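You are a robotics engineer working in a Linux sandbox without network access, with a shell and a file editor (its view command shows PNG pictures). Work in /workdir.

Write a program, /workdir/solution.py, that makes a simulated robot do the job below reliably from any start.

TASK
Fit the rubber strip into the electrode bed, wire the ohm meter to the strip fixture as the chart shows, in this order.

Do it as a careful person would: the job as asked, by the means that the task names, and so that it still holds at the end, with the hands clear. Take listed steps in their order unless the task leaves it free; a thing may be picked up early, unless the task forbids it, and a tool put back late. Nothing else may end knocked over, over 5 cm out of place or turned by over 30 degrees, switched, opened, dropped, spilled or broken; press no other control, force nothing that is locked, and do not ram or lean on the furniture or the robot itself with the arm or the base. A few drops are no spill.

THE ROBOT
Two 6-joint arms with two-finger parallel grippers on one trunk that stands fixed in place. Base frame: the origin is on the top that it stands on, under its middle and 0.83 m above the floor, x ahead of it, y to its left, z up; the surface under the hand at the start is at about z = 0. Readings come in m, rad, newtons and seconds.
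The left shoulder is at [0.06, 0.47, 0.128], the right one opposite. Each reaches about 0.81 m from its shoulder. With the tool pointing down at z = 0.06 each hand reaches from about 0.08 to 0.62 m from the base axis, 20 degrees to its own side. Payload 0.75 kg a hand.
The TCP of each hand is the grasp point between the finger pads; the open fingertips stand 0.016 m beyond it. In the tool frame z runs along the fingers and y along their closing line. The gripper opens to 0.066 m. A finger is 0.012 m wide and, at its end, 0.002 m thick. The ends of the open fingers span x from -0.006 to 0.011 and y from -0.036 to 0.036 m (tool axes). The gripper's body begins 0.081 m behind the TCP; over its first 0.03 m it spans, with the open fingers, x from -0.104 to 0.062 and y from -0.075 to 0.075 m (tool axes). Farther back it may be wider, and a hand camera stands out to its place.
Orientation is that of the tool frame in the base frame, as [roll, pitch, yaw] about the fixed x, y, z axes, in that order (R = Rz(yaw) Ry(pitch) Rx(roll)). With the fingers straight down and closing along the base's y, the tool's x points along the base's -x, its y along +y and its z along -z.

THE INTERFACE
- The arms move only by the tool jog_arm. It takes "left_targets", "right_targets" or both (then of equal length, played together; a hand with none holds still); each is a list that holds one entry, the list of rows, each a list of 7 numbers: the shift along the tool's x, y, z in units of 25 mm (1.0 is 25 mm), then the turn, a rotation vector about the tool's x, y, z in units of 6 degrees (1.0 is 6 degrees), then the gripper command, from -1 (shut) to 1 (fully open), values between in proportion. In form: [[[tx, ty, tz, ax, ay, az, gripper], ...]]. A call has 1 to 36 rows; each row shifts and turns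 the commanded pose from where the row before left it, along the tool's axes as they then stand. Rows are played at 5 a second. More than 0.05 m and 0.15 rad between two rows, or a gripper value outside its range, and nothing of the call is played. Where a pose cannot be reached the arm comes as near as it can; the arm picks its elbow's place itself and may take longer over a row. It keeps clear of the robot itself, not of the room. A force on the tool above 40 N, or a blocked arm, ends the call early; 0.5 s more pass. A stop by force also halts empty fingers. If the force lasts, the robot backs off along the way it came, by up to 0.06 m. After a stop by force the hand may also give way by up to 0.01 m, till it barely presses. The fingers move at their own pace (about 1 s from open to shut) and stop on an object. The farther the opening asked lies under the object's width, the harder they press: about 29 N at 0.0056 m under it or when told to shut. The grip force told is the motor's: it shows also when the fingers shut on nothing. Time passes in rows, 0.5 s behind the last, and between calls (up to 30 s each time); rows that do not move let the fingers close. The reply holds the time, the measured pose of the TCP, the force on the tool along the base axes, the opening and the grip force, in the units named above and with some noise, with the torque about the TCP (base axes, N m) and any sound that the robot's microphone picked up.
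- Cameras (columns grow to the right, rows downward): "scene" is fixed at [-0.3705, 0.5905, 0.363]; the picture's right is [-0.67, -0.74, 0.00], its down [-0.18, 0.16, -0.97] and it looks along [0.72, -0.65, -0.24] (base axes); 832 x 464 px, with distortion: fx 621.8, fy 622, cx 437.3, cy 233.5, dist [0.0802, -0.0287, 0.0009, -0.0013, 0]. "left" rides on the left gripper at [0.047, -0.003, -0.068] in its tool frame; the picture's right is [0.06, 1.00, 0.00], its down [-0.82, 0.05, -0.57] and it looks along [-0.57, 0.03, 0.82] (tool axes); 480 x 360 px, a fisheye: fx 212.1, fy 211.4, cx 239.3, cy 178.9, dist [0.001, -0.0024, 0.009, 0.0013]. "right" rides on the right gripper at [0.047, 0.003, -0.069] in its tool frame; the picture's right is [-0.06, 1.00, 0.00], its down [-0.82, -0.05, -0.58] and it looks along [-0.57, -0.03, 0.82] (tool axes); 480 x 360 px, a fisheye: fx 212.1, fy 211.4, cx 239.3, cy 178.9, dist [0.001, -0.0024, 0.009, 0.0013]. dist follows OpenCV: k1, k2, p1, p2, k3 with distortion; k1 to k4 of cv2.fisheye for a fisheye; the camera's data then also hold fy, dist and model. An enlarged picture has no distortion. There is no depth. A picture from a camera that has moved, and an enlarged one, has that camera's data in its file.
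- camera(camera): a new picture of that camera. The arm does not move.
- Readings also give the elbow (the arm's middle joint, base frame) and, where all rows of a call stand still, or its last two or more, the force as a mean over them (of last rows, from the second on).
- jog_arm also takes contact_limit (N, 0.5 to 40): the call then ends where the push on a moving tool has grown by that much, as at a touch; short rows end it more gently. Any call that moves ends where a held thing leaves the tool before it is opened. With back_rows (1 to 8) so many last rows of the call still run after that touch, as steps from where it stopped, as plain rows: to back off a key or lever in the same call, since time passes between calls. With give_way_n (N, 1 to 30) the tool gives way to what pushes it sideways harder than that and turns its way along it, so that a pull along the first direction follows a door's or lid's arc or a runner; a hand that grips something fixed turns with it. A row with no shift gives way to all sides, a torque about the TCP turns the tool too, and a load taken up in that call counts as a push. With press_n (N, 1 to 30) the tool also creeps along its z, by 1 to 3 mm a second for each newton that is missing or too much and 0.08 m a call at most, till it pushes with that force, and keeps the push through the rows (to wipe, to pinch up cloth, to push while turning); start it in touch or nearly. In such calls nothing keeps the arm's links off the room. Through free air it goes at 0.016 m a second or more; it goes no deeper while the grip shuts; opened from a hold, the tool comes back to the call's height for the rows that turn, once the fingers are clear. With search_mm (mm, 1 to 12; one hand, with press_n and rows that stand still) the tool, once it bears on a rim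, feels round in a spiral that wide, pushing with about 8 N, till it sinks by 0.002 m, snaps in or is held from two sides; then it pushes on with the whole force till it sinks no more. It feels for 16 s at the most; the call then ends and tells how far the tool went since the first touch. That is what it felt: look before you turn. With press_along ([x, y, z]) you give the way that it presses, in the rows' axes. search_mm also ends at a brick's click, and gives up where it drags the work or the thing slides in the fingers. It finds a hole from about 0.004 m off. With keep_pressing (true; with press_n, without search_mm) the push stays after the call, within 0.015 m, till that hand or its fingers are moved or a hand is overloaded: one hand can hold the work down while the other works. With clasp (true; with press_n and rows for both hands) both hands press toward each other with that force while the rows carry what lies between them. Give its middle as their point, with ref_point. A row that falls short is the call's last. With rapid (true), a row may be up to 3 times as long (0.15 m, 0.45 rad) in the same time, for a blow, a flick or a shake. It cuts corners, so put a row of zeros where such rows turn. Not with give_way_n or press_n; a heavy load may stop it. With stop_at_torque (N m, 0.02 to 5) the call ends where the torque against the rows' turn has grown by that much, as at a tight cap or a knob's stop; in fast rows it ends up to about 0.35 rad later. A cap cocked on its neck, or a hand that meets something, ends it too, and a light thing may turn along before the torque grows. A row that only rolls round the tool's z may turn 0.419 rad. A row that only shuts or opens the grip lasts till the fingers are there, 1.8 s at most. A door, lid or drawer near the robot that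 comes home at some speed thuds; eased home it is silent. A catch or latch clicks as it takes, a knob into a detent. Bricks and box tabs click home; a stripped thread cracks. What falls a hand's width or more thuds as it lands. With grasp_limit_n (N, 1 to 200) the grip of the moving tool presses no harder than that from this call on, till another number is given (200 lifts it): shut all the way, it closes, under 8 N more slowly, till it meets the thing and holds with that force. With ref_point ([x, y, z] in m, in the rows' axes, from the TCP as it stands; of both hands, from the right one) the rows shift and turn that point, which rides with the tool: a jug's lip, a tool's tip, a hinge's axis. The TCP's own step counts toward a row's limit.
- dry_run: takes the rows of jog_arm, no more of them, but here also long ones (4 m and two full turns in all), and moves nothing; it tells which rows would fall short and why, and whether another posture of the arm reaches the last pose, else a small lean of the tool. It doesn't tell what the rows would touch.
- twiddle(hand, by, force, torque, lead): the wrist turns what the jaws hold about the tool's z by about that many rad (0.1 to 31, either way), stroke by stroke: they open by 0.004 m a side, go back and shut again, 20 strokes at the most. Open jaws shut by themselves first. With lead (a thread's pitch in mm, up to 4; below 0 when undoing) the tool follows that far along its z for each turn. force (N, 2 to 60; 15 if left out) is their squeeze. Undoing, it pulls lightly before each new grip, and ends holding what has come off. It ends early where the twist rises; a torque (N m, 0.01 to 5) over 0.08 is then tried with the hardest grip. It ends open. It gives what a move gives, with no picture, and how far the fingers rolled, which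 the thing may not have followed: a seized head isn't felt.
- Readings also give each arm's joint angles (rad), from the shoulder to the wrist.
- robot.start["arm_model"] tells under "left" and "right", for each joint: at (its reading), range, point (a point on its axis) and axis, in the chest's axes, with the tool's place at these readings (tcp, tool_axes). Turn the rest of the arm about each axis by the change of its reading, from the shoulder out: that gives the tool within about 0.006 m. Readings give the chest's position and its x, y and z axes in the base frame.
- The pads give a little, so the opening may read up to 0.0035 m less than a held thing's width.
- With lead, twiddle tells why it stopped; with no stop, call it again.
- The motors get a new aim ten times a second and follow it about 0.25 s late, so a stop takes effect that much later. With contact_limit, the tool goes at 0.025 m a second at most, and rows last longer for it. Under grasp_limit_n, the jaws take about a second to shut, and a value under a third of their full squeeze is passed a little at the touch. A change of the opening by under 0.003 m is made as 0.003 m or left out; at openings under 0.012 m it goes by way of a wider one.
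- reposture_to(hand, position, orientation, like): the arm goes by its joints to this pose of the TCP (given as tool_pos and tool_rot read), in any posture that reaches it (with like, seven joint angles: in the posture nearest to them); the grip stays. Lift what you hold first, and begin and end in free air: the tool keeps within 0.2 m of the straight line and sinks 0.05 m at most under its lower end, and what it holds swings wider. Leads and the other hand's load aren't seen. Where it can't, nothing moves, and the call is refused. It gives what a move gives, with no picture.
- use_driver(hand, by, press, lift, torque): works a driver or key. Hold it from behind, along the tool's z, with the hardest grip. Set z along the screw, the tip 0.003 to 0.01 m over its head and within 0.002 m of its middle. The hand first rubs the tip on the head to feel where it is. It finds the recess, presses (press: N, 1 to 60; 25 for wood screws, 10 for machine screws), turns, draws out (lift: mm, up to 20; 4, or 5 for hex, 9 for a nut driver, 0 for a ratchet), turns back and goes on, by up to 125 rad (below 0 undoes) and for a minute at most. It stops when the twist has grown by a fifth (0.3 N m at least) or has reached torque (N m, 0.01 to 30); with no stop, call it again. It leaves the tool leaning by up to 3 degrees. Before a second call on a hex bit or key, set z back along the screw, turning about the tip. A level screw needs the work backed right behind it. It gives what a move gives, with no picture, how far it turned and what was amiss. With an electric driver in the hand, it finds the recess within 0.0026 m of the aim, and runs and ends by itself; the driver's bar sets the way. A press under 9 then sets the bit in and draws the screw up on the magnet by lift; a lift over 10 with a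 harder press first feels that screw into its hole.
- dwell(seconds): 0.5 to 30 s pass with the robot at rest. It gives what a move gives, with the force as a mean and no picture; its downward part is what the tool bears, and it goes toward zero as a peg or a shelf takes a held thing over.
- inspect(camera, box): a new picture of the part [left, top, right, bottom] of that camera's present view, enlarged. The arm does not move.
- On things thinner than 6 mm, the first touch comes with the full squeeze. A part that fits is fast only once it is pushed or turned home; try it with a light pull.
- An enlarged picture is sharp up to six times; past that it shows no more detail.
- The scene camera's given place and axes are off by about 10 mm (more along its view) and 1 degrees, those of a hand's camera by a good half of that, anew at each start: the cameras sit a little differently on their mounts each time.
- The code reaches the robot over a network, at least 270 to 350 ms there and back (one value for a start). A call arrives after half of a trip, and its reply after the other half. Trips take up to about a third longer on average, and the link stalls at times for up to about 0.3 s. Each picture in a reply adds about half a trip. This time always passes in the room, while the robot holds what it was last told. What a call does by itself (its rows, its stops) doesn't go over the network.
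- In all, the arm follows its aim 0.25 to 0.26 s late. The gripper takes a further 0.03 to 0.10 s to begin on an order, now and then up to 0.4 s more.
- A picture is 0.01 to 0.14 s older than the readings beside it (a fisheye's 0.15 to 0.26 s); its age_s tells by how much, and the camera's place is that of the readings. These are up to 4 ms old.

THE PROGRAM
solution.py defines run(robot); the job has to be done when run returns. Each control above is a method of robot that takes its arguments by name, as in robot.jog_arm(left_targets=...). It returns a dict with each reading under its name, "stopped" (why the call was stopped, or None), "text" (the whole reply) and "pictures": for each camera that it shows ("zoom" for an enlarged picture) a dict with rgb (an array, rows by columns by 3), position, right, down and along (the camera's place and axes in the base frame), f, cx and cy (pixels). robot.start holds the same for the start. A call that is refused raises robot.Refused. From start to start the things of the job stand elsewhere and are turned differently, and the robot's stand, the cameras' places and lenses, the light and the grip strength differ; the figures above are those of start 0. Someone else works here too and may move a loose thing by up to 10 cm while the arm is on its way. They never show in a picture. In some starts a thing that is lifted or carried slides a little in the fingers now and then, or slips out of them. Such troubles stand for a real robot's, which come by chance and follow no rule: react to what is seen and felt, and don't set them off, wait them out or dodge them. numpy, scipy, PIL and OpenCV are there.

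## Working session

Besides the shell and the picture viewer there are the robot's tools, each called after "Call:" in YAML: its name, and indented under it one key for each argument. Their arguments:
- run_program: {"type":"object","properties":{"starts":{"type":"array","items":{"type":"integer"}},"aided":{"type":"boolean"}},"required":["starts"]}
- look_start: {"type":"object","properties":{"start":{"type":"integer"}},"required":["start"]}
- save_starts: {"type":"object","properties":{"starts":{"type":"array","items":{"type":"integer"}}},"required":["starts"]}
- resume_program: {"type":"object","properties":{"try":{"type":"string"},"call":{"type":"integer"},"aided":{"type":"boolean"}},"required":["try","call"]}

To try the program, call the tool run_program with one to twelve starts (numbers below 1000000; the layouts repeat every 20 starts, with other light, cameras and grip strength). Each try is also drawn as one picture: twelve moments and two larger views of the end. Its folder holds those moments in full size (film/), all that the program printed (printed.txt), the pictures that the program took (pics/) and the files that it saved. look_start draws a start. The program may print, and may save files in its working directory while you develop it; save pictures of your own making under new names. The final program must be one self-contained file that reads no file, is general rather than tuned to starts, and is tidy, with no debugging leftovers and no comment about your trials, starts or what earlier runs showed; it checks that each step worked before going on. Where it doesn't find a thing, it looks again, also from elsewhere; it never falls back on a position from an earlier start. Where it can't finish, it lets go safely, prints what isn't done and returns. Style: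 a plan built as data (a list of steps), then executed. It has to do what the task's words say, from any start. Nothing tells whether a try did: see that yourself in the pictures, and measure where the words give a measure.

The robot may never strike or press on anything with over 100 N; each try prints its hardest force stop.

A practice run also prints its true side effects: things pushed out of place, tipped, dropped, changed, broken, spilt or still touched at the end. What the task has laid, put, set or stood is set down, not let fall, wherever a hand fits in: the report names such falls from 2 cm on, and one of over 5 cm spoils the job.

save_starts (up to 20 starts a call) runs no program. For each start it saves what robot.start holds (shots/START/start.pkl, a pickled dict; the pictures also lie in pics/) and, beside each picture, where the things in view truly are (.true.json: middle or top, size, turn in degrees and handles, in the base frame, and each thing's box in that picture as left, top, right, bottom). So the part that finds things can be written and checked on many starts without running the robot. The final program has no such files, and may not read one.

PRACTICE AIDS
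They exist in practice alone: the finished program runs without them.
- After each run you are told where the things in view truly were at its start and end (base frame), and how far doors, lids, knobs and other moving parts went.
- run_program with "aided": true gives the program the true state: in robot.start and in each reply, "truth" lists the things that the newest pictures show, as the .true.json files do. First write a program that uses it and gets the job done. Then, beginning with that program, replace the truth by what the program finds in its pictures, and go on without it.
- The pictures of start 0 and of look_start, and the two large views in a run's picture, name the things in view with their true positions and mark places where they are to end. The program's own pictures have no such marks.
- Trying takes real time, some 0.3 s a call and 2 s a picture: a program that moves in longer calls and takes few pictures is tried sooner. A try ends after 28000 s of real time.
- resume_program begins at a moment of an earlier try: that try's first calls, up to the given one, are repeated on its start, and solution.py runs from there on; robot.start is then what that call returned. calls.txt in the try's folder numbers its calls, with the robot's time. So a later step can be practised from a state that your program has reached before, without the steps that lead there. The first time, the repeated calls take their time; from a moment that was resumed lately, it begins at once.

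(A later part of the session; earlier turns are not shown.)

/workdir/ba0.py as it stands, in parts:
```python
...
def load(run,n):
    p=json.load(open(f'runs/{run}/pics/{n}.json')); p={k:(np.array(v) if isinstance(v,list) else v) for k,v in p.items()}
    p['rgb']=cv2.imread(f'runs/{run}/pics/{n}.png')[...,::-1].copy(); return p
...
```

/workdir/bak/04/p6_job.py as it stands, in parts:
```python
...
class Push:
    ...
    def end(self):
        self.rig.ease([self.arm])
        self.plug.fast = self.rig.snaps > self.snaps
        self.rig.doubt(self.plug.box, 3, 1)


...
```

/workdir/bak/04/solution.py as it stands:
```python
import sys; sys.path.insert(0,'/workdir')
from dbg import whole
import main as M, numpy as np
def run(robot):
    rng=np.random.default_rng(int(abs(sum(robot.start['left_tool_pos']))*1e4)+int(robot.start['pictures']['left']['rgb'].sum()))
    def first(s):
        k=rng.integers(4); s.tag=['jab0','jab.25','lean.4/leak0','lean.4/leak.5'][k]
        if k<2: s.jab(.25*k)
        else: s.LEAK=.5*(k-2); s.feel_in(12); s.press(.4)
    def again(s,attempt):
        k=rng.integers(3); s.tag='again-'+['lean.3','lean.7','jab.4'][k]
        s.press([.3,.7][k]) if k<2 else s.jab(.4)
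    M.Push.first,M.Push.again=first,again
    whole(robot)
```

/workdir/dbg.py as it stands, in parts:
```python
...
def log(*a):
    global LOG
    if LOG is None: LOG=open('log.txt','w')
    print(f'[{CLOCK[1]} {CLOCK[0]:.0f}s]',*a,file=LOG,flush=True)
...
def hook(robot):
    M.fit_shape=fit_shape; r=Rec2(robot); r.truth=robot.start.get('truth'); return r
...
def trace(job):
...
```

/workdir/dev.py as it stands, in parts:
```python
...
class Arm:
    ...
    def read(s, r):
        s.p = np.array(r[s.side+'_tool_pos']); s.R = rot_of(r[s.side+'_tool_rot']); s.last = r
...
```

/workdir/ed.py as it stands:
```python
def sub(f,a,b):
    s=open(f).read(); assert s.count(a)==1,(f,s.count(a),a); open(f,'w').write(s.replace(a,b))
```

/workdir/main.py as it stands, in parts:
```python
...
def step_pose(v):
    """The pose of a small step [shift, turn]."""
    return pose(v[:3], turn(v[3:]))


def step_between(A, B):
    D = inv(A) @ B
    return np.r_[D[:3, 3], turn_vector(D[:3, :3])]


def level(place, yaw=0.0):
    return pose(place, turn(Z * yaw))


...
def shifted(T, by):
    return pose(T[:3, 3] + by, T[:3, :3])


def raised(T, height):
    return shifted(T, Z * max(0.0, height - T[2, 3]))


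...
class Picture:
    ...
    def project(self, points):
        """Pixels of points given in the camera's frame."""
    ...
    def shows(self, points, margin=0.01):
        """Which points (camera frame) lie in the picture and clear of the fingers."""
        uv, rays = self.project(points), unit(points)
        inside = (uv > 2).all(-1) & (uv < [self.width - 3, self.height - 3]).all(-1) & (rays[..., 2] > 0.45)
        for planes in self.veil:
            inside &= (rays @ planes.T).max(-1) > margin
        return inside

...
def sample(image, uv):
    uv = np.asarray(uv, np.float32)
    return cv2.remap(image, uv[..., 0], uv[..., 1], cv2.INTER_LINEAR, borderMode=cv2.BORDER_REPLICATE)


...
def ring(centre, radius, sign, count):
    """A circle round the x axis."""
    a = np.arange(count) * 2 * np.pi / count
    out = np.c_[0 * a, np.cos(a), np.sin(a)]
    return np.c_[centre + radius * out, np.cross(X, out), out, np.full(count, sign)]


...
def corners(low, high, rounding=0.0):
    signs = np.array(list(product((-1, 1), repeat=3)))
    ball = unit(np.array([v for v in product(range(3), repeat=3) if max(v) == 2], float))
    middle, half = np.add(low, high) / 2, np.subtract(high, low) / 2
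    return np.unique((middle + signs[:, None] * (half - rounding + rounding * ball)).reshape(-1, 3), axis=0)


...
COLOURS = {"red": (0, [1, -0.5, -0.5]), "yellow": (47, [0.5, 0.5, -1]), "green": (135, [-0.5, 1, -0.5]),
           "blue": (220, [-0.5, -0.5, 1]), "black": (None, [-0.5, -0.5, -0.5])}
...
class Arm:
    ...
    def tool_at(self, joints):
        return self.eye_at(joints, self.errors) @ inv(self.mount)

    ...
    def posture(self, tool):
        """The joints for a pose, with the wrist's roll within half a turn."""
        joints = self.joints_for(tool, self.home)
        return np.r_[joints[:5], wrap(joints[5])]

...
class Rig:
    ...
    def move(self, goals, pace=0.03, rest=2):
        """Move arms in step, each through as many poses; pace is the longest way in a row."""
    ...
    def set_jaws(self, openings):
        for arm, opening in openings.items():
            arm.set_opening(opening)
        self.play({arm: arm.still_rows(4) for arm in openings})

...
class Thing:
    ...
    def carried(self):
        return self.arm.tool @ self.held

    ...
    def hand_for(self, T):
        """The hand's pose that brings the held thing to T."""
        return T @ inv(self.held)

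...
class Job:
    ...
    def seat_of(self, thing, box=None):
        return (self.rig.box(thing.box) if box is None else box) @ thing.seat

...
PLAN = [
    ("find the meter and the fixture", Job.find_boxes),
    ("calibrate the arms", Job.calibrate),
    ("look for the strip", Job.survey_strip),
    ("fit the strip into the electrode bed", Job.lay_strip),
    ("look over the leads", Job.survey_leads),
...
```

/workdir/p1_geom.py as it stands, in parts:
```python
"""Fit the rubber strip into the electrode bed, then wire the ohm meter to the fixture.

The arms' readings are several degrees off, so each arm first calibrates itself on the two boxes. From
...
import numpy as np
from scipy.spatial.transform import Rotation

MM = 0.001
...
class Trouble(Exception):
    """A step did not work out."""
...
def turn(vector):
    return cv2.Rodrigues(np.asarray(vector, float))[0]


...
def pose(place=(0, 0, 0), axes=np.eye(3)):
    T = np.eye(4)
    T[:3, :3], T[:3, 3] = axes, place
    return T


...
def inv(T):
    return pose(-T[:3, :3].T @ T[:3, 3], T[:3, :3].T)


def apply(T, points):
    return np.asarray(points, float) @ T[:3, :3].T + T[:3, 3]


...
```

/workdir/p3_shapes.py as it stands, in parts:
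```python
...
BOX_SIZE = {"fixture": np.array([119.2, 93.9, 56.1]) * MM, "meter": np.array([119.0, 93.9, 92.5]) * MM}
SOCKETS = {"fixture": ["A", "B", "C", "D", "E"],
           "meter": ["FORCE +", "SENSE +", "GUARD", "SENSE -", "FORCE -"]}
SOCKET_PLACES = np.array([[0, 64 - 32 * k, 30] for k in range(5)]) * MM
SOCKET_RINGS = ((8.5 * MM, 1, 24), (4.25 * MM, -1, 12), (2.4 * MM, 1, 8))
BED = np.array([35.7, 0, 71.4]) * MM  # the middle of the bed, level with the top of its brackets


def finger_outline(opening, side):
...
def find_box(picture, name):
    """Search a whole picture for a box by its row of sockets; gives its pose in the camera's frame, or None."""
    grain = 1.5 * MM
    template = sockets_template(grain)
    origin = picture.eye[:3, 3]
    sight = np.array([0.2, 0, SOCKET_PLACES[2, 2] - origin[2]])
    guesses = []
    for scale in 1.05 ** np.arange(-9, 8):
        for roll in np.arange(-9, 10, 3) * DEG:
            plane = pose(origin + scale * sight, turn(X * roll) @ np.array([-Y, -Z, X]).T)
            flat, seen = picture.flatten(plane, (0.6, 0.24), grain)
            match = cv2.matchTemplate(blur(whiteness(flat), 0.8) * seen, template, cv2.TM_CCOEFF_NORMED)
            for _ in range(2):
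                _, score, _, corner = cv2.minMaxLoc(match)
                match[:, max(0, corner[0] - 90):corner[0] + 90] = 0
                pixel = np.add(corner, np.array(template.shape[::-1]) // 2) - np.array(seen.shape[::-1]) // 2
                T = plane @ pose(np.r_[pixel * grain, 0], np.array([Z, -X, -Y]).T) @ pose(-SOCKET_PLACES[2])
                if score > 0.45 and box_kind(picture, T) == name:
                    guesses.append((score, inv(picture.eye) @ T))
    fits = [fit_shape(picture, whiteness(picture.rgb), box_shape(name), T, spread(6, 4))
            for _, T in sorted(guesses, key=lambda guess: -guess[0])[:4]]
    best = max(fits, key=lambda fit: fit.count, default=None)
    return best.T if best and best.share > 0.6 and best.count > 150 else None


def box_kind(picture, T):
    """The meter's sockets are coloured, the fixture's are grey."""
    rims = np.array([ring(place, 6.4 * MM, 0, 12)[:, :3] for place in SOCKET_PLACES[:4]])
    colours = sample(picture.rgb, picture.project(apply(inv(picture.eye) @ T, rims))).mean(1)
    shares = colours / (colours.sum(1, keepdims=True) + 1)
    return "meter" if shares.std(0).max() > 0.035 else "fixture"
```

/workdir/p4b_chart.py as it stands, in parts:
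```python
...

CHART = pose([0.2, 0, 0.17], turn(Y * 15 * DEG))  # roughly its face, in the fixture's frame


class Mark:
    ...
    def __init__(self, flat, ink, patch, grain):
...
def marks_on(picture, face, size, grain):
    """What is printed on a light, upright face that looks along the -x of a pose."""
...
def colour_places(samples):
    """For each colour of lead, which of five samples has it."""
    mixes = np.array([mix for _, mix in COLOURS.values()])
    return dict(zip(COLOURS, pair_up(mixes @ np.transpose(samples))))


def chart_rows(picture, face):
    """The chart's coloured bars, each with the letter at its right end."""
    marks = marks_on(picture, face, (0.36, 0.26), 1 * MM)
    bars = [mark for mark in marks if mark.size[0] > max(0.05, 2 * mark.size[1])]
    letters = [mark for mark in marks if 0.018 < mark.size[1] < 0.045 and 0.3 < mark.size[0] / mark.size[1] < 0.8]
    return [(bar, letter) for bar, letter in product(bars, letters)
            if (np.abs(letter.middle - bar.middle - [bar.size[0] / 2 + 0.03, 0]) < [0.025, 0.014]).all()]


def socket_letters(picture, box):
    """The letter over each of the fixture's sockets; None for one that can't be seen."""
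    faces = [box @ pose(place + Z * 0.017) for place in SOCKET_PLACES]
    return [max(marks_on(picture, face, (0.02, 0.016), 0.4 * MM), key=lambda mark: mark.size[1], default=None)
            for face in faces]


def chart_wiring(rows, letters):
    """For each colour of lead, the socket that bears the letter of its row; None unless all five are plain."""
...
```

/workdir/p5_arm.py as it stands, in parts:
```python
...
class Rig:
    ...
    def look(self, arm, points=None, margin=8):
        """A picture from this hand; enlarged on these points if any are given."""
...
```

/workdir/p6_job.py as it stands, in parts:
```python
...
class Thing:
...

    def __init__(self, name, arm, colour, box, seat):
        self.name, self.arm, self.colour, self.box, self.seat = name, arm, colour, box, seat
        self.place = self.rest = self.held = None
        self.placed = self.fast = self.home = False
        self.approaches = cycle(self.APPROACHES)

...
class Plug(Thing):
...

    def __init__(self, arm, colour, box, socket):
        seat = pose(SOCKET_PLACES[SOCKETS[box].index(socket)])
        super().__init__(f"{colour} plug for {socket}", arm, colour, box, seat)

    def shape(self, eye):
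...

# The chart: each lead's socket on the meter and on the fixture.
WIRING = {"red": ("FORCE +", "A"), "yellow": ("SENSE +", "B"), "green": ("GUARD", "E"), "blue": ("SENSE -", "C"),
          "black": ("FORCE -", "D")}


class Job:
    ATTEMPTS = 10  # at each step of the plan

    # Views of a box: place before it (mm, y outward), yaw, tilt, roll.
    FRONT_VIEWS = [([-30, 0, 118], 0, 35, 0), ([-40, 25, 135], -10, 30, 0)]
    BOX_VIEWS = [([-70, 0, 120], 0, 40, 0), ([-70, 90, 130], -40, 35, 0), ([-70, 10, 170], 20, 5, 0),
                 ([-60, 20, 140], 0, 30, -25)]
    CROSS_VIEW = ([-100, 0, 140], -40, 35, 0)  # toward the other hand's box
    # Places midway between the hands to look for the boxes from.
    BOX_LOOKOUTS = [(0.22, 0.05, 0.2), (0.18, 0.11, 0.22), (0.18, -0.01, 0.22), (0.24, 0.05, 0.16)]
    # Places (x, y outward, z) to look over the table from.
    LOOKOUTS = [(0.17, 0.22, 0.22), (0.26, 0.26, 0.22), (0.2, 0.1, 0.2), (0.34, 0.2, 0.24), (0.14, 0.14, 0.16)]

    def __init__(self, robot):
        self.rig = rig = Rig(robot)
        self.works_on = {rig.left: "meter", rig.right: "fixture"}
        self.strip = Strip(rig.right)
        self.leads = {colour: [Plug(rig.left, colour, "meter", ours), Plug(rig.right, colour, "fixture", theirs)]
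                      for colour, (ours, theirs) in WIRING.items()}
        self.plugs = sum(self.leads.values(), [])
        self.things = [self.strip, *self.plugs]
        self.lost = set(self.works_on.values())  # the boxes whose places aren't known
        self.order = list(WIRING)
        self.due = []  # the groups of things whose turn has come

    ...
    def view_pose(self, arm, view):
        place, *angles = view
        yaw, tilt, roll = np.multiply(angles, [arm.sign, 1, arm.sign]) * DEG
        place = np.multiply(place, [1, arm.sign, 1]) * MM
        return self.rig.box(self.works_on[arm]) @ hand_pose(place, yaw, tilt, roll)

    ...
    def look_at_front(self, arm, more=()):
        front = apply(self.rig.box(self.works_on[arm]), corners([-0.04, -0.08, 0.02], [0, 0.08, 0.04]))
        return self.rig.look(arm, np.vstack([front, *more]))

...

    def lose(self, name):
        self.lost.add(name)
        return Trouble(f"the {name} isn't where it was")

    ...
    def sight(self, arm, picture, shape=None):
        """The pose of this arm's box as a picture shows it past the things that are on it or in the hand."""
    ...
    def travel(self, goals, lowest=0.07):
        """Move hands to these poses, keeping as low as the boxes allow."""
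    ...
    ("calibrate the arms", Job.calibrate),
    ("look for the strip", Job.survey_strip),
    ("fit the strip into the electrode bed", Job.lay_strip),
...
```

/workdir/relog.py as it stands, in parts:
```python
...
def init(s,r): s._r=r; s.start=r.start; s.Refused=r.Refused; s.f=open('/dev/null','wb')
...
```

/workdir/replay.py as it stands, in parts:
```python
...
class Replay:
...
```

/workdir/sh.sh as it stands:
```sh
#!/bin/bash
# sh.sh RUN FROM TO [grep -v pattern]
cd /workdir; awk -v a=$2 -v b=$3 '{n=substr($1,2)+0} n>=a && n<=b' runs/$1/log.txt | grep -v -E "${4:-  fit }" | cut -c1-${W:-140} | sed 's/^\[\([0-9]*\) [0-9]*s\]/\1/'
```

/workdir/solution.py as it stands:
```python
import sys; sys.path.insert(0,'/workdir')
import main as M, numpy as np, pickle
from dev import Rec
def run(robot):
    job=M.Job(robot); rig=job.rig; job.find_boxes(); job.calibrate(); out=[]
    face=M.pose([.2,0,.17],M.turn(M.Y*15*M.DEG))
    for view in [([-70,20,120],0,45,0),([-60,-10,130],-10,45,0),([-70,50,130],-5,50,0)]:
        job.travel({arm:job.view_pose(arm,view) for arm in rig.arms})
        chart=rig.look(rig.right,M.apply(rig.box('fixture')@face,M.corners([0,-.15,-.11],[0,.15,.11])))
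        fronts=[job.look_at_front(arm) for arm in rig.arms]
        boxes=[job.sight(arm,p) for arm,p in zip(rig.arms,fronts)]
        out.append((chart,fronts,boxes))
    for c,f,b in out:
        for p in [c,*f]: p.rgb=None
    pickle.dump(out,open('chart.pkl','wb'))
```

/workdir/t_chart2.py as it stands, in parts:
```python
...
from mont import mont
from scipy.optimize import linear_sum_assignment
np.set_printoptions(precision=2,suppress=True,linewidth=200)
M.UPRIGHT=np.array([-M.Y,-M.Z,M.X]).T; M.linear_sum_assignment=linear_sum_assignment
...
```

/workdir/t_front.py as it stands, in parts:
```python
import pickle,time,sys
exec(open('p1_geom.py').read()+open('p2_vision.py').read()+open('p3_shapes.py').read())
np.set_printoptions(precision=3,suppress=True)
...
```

```bash
cd /workdir && git mv 2>/dev/null; mv p6_job.py p7_job.py && mv p5_arm.py p6_arm.py && mv p4b_chart.py p5_chart.py && python3 - <<'E'
from ed import sub
sub('p1_geom.py','''from scipy.spatial''','''from scipy.optimize import linear_sum_assignment
from scipy.spatial''')
sub('p1_geom.py','''"""Fit the rubber strip into the electrode bed, then wire the ohm meter to the fixture.
''','''"""Fit the rubber strip into the electrode bed, then wire the ohm meter to the fixture as the chart shows.
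''')
f='p3_shapes.py'
sub(f,'''SOCKETS = {"fixture": ["A", "B", "C", "D", "E"],
           "meter": ["FORCE +", "SENSE +", "GUARD", "SENSE -", "FORCE -"]}
''','')
sub(f,'''# the middle of the bed, level with the top of its brackets
''','''# the middle of the bed, level with the top of its brackets
UPRIGHT = np.array([-Y, -Z, X]).T  # the axes of a picture that is taken along x
''')
sub(f,"turn(X * roll) @ np.array([-Y, -Z, X]).T)","turn(X * roll) @ UPRIGHT)")
sub(f,"np.array([Z, -X, -Y]).T)","UPRIGHT.T)")
sub(f,'''def box_kind(picture, T):
    """The meter's sockets are coloured, the fixture's are grey."""
    rims = np.array([ring(place, 6.4 * MM, 0, 12)[:, :3] for place in SOCKET_PLACES[:4]])
    colours = sample(picture.rgb, picture.project(apply(inv(picture.eye) @ T, rims))).mean(1)
''','''def socket_colours(picture, box):
    rims = np.array([ring(place, 6.4 * MM, 0, 12)[:, :3] for place in SOCKET_PLACES])
    return sample(picture.rgb, picture.project(apply(inv(picture.eye) @ box, rims))).mean(1)


def box_kind(picture, box):
    """The meter's sockets are coloured, the fixture's are grey."""
    colours = socket_colours(picture, box)[:4]
''')
f='p5_chart.py'
sub(f,'''def chart_rows(picture, face):
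    """The chart's coloured bars, each with the letter at its right end."""
    marks = marks_on(picture, face, (0.36, 0.26), 1 * MM)''','''def chart_rows(picture, fixture):
    """The chart's coloured bars, each with the letter at its right end."""
    marks = marks_on(picture, fixture @ CHART, (0.36, 0.26), 1 * MM)''')
sub(f,'''def socket_letters(picture, box):''','''def socket_letters(picture, fixture):''')
sub(f,'''[box @ pose(place''','''[fixture @ pose(place''')
sub(f,'''in the fixture's frame
''','''in the fixture's frame
CHART_SPAN = apply(CHART, corners([0, -0.15, -0.11], [0, 0.15, 0.11]))
''')
f='p7_job.py'
sub(f,'''    def __init__(self, name, arm, colour, box, seat):''','''    def __init__(self, name, arm, colour, box, seat=None):''')
sub(f,'''    def __init__(self, arm, colour, box, socket):
        seat = pose(SOCKET_PLACES[SOCKETS[box].index(socket)])
        super().__init__(f"{colour} plug for {socket}", arm, colour, box, seat)
''','''    def __init__(self, arm, colour, box):
        super().__init__(f"{colour} plug for the {box}", arm, colour, box)
''')
sub(f,'''# The chart: each lead's socket on the meter and on the fixture.
WIRING = {"red": ("FORCE +", "A"), "yellow": ("SENSE +", "B"), "green": ("GUARD", "E"), "blue": ("SENSE -", "C"),
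          "black": ("FORCE -", "D")}


''','')
sub(f,'''        self.leads = {colour: [Plug(rig.left, colour, "meter", ours), Plug(rig.right, colour, "fixture", theirs)]
                      for colour, (ours, theirs) in WIRING.items()}
''','''        self.leads = {colour: [Plug(arm, colour, box) for arm, box in self.works_on.items()] for colour in COLOURS}
''')
sub(f,'''    CROSS_VIEW =''','''    CHART_VIEWS = [([-70, 20, 120], 0, 45, 0), ([-70, 50, 130], 10, 45, 0), ([-60, -10, 130], -10, 45, 0)]
    CROSS_VIEW =''')
sub(f,'''    def lose(self, name):''','''    def read_chart(self):
        """Give each plug its socket: on the meter that of its colour, on the fixture the one that the chart names."""
        rig = self.rig
        for view in self.CHART_VIEWS:
            self.travel({arm: self.view_pose(arm, view) for arm in rig.arms})
            left, right = (self.look_at_front(arm) for arm in rig.arms)
            meter, fixture = self.sight(rig.left, left), self.sight(rig.right, right)
            rows = chart_rows(rig.look(rig.right, apply(fixture, CHART_SPAN)), fixture)
            sockets = {"meter": colour_places(socket_colours(left, meter)),
                       "fixture": chart_wiring(rows, socket_letters(right, fixture))}
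            if sockets["fixture"]:
                for plug in self.plugs:
                    plug.seat = pose(SOCKET_PLACES[sockets[plug.box][plug.colour]])
                return
        raise Trouble("the chart can't be made out")

    def lose(self, name):''')
sub(f,'''    ("look for the strip"''','''    ("read the chart", Job.read_chart),
    ("look for the strip"''')
s=open(f).read().replace('WIRING','COLOURS'); open(f,'w').write(s)
E
./build.sh; python3 t_unused.py; python3 - <<'E'
import numpy as np, main as M, glob, pickle
print(np.array([M.Z,-M.X,-M.Y]).T, M.UPRIGHT.T)
for f in sorted(glob.glob('runs/032*/chart.pkl')):
    for c,fr,b in pickle.load(open(f,'rb')):
        for p in [c,*fr]: p.rgb=p.data['rgb'].astype(np.float32)
        w=M.chart_wiring(M.chart_rows(c,b[1]),M.socket_letters(fr[1],b[1]))
        print(*M.colour_places(M.socket_colours(fr[0],b[0])).values(),'/',*(w or {}).values(),end=' | ',sep='')
print()
for f in sorted(glob.glob('chart/*.pkl')):
    pics,fx,me=pickle.load(open(f,'rb')); print(*M.colour_places(M.socket_colours(pics[7],me)).values(),end=' ',sep='')
E
```

```text
unused def run
undefined set()
long [] lines 1658
[[ 0. -1. -0.]
 [ 0. -0. -1.]
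 [ 1. -0. -0.]] [[-0. -1. -0.]
 [-0. -0. -1.]
 [ 1.  0.  0.]]
01234/01423 | 01234/01423 | 01234/01423 | 01234/01423 | 01234/01423 | 01234/01423 | 01234/01423 | 01234/01423 | 01234/01423 | 01234/01423 | 01234/01423 | 01234/01423 | 01234/01423 | 01234/01423 | 01234/01423 | 01234/01423 | 01234/ | 01234/01423 | 
01234 01234 01234 01234 01234 01234 01234 01234 01234 01234 01234 01234 01234 01234 01234 01234 01234 01234 01234 01234 01234 01234 01234 01234 01234 01234 01234 01234 01234 01234 
```

```bash
cd /workdir && mkdir -p bak/07 && cp p?_*.py bak/07/; W=130 ./sh.sh 031_start304 40 140 'home\?|  F |JAB'
```

```text
42 > release strip
45 > review right
47   boxes fixture [342.33 -61.92] -0.7 meter [344.47 158.45] -0.2
50 > advance_lead black plug for FORCE - black plug for D
50 > grasp black plug for FORCE - black plug for D
55   run_up left [1.8  0.93 0.65] F [0.5 0.  4.3] right [-0.34  0.06 -0.19] F [0.4 0.9 4.3]
59 > aim_plugs black plug for FORCE - black plug for D
64   run_up left [-0.03  1.34 -0.75] F [-1.8  4.4  0.4] right [-1.29  0.1   0.44] F [-2.2 -4.6 -0.2]
67   run_up left [-0.88 -1.85  0.38] F [-1.5  4.6  0.6] right [ 0.33  0.07 -0.54] F [-3.1 -3.6  0.4]
68   run_up left [-0.18 -0.05 -0.11] F [-2.3  4.5 -0.4]
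68 > push black plug for FORCE -  -2.7   0.1  -0.2  -0.0   0.1   0.2 J3 1.77 roll 0
72   END black plug for FORCE - jab fast True F 14 depth 20.0 from 4.6
72 > push black plug for D  -1.8   0.9  -0.4   0.3  -0.0   0.1 J3 1.76 roll 0
77 > release black plug for FORCE -
80 > aim_plugs black plug for D
85   run_up right [-1.51  1.28  0.97] F [-2.1 -4.6  1. ]
87   run_up right [-0.3  -1.56 -1.56] F [-2.4 -4.8  0.2]
88   run_up right [ 0.41  0.07 -0.27] F [-2.3 -4.7  0. ]
88 > push black plug for D  -2.0   0.2  -0.1  -0.1  -0.2   0.2 J3 1.76 roll 0
92   END black plug for D jab fast True F 14 depth 19.6 from 5.9
92 > release black plug for D
95 > review left right
98   boxes fixture [343.54 -62.18] -0.3 meter [345.42 158.15] 0.4
98 > advance_lead green plug for GUARD green plug for E
98 > grasp green plug for GUARD green plug for E
106   run_up left [0.73 1.38 0.23] F [ 0.3 -1.6  7.6] right [0.68 1.8  0.48] F [-0.3  0.9  3.9]
110 > aim_plugs green plug for GUARD green plug for E
115   run_up left [-2.12  0.09 -1.02] F [-2.5  3.5  0.5] right [-1.98  0.32 -0.56] F [-2.4 -3.7  0.5]
118   run_up left [ 0.01 -0.09  0.01] F [-2.4  4.   0.8] right [ 0.19 -0.53 -0.55] F [-2.1 -3.5  0.2]
118 > push green plug for GUARD  -2.5  -0.1   0.0  -0.3  -0.0   0.1 J3 2.00 roll 0
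122   END green plug for GUARD jab fast True F 14 depth 19.3 from 6.0
122 > push green plug for E  -1.7   0.1  -0.0  -0.1   0.1  -0.0 J3 1.88 roll 0
126   END green plug for E jab fast True F 14 depth 20.6 from 6.1
126 > release green plug for GUARD green plug for E
129 > review left right
132   boxes fixture [345.06 -63.09] 0.1 meter [345.84 158.09] 0.5
132 > advance_lead yellow plug for SENSE + yellow plug for B
132 > grasp yellow plug for SENSE + yellow plug for B
137   run_up left [0.8  0.05 0.92] F [ 0.3 -2.5  9.3] right [-0.06  0.38  0.03] F [ 0.4 -0.2  3.3]
```

```bash
cd /workdir && cat > t_dist.py <<'E'
"""t_dist.py RUN... : replay with the run's own solution.py; biggest jumps of lying things / held things between looks"""
import sys, os, numpy as np, types
from replay import Replay, End
for run in sys.argv[1:]:
    run=os.path.basename(run); src=open(f'runs/{run}/solution.py').read().split('\n_run = run')[0]
    M=types.ModuleType('m'); exec(src,M.__dict__); M.print=lambda *a:None
    robot=Replay(run); J=M.Job; g0,v0=J.grasp,J.view_held; L=[]; H=[]; S=[]
    def grasp(s,things):
        b=[t.place for t in things]; g0(s,things)
        for t,T in zip(things,b):
            L.append((round(np.linalg.norm((t.place-T)[:2,3])*1000),t.name.split()[0]))
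            if t is s.strip: S.append(t.place[:2,3].round(3))
    def view(s,t,*a):
        b=t.held; r=v0(s,t,*a); d=M.step_between(b,t.held); ang=np.linalg.norm(d[3:])/M.DEG
        if len(a) or (t is s.strip and getattr(t,'n',0)): H.append((round(np.linalg.norm(d[:3])*1000,1),round(ang,1),t.name.split()[0]))
        t.n=1; return r
    J.grasp,J.view_held=grasp,view
    try: M.run(robot)
    except End: pass
    print(run[-3:],'strip',*S,'lying',sorted(L)[-2:],'held',[tuple(map(str,h)) for h in sorted(H)[-2:]],max(h[1] for h in H),flush=True)
E
ls -d runs/031_* | xargs -n 6 -P 2 python3 t_dist.py
```

```text
300 strip [ 0.39 -0.3 ] lying [(11, 'red'), (15, 'red')] held [('1.5', '1.2', 'yellow'), ('1.7', '2.5', 'black')] 4.4
308 strip [ 0.39 -0.25] lying [(11, 'green'), (12, 'red')] held [('0.5', '0.5', 'green'), ('0.5', '0.8', 'black')] 0.8
301 strip [ 0.31 -0.35] lying [(7, 'blue'), (7, 'red')] held [('0.5', '0.7', 'black'), ('1.1', '1.2', 'black')] 1.2
310 strip [ 0.41 -0.28] lying [(7, 'red'), (9, 'blue')] held [('1.0', '1.6', 'black'), ('1.1', '1.4', 'black')] 1.6
302 strip [ 0.4  -0.29] lying [(10, 'green'), (16, 'blue')] held [('0.4', '0.8', 'green'), ('0.7', '0.9', 'black')] 0.9
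312 strip [ 0.39 -0.26] lying [(11, 'red'), (15, 'blue')] held [('0.8', '1.8', 'yellow'), ('1.0', '1.5', 'black')] 1.8
304 strip [ 0.4  -0.26] lying [(12, 'green'), (13, 'blue')] held [('0.9', '1.2', 'black'), ('1.1', '0.8', 'black')] 1.2
315 strip [ 0.4  -0.25] lying [(11, 'green'), (14, 'blue')] held [('0.6', '1.2', 'black'), ('2.6', '0.4', 'strip')] 1.2
305 strip [ 0.39 -0.38] lying [(8, 'blue'), (11, 'blue')] held [('0.8', '2.3', 'strip'), ('1.1', '1.6', 'black')] 2.3
317 strip [ 0.38 -0.3 ] lying [(11, 'black'), (11, 'blue')] held [('1.2', '0.4', 'green'), ('1.8', '1.1', 'strip')] 2.3
306 strip [ 0.38 -0.41] lying [(8, 'red'), (13, 'blue')] held [('0.6', '0.8', 'blue'), ('0.6', '1.2', 'black')] 1.2
318 strip [ 0.4 -0.4] lying [(10, 'blue'), (11, 'green')] held [('1.7', '6.5', 'blue'), ('1.8', '4.0', 'strip')] 6.5
```

```bash
cd /workdir && cat > faults.py <<'E'
"""practice only: inject drops and wrong beliefs"""
import sys, os; sys.path.insert(0,'/workdir')
import dbg, main as M, numpy as np, traceback
from dbg import log
def drop(job,thing):
    rig=job.rig; log('FAULT drop',thing.name,thing.carried[:3,3]*1000)
    rig.set_jaws({thing.arm:thing.WIDTH+.012}); rig.set_jaws({thing.arm:0.}); raise M.Trouble('the held thing left the tool')
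def part_way(job,goals,share):
    g={}
    for arm,goal in goals.items():
        a,b=arm.posture(M.raised(arm.tool,.09)),arm.posture(M.raised(goal,.09))
        g[arm]=[M.raised(arm.tool,.09),M.raised(arm.tool_at(a+share*(b-a)),.09)]
    job.rig.move(g)
def arm_faults(job,faults):
    def once(name,cond,act,after=False):
        f=getattr(job,name); done=[]
        def g(*a,**k):
            if not after and not done and cond(*a): done.append(1); act(*a)
            r=f(*a,**k)
            if after and not done and cond(*a): done.append(1); act(*a)
            return r
        setattr(job,name,g)
    rank=lambda:len(job.due)-2
    for kind,*p in faults:
        s=job.strip
        if kind=='S_lift': once('aim_strip',lambda:1,lambda:drop(job,s))
        if kind=='S_mid':
            def act(p=p): part_way(job,{s.arm:s.hand_for(job.seat_of(s)@M.pose([0,-.033,.023]))},p[0]); drop(job,s)
            once('aim_strip',lambda:1,act)
        if kind=='S_top': once('view_held',lambda t,*a:t is s and t.carried[2,3]>.07,lambda *a:drop(job,s),True)
        if kind=='S_bed':
            def act(seat,p=p): job.rig.move({s.arm:[s.hand_for(seat@M.level(np.array(p[:3])*M.MM,p[3]*M.DEG))]},pace=.01); drop(job,s)
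            once('nest_strip',lambda *a:1,act)
        if kind=='S_slide':
            def act(seat,p=p): log('FAULT slide',p); s.held=s.held@M.level(np.array(p[:3])*M.MM,p[3]*M.DEG)
            once('nest_strip',lambda *a:1,act)
        if kind=='S_moved':
            def act(t,p=p): log('FAULT moved',p); s.place=M.shifted(s.place,np.array(p[:3])*M.MM)@M.level([0,0,0],p[3]*M.DEG)
            once('take',lambda t:1,act)
        if kind=='P_mid':
            def act(plugs,p=p):
                part_way(job,{q.arm:job.view_pose(q.arm,([-60,0,105],0,35,0)) for q in plugs},p[2]); drop(job,plugs[p[1]])
            once('aim_plugs',lambda plugs,p=p:rank()==p[0] and len(plugs)==2,act)
        if kind=='P_front':
            once('enter',lambda d,p=p:rank()==p[0] and len(d)==2,lambda d,p=p:drop(job,list(d)[p[1]]))
        if kind=='P_slide':
            def act(d,p=p): q=list(d)[p[1]]; log('FAULT slide',q.name,p[2]); q.held=q.held@M.step_pose(np.array(p[2])*([M.MM]*3+[M.DEG]*3))
            once('enter',lambda d,p=p:rank()==p[0] and len(d)==2,act)
        if kind=='B':
            def act(*a,p=p): log('FAULT box',p); job.rig.boxes[p[2]]=job.rig.boxes[p[2]]+np.array(p[3])*[M.MM,M.MM,0,M.DEG]
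            once(p[1],lambda *a,p=p:rank()==p[0],act)
def run_with(robot,table,leads=5):
    start=int(os.getcwd().split('start')[-1]); robot=dbg.hook(robot); init=M.Job.__init__
    def traced(job,r): init(job,r); dbg.trace(job); arm_faults(job,table[start])
    M.Job.__init__=traced
    M.PLAN[:]=[s for s in M.PLAN if s[1] is not M.Job.wire or s[2]<leads]
    try: M.run(robot)
    except Exception: log(traceback.format_exc()); print('CRASH',traceback.format_exc()[-300:])
E
cat > solution.py <<'E'
import sys; sys.path.insert(0,'/workdir')
from faults import run_with
T={500:[('S_lift',),('P_mid',0,0,.1),('P_front',1,1)],
   501:[('S_mid',.4),('P_mid',0,1,.5),('P_front',1,0)],
   502:[('S_mid',.75),('P_front',0,0),('P_mid',1,1,.9)],
   503:[('S_top',),('P_front',0,1),('P_mid',1,0,.6)],
   504:[('S_bed',6,5,20,6),('P_slide',0,0,[3,0,2,0,6,0]),('B',1,'aim_plugs','fixture',[40,-50,0,8])],
   505:[('S_slide',5,0,0,0),('B',0,'aim_plugs','meter',[30,60,0,-10]),('P_slide',1,1,[-4,0,-2,0,-8,0])],
   506:[('S_moved',40,-80,0,25),('B',-1,'aim_strip','fixture',[-30,-60,0,10]),('P_mid',0,0,1.),('P_mid',1,1,.25)],
   508:[('S_slide',0,0,3,5),('P_mid',0,1,1.),('P_mid',1,0,.35)]}
def run(robot): run_with(robot,T,2)
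E
```

```text
(no output)
```

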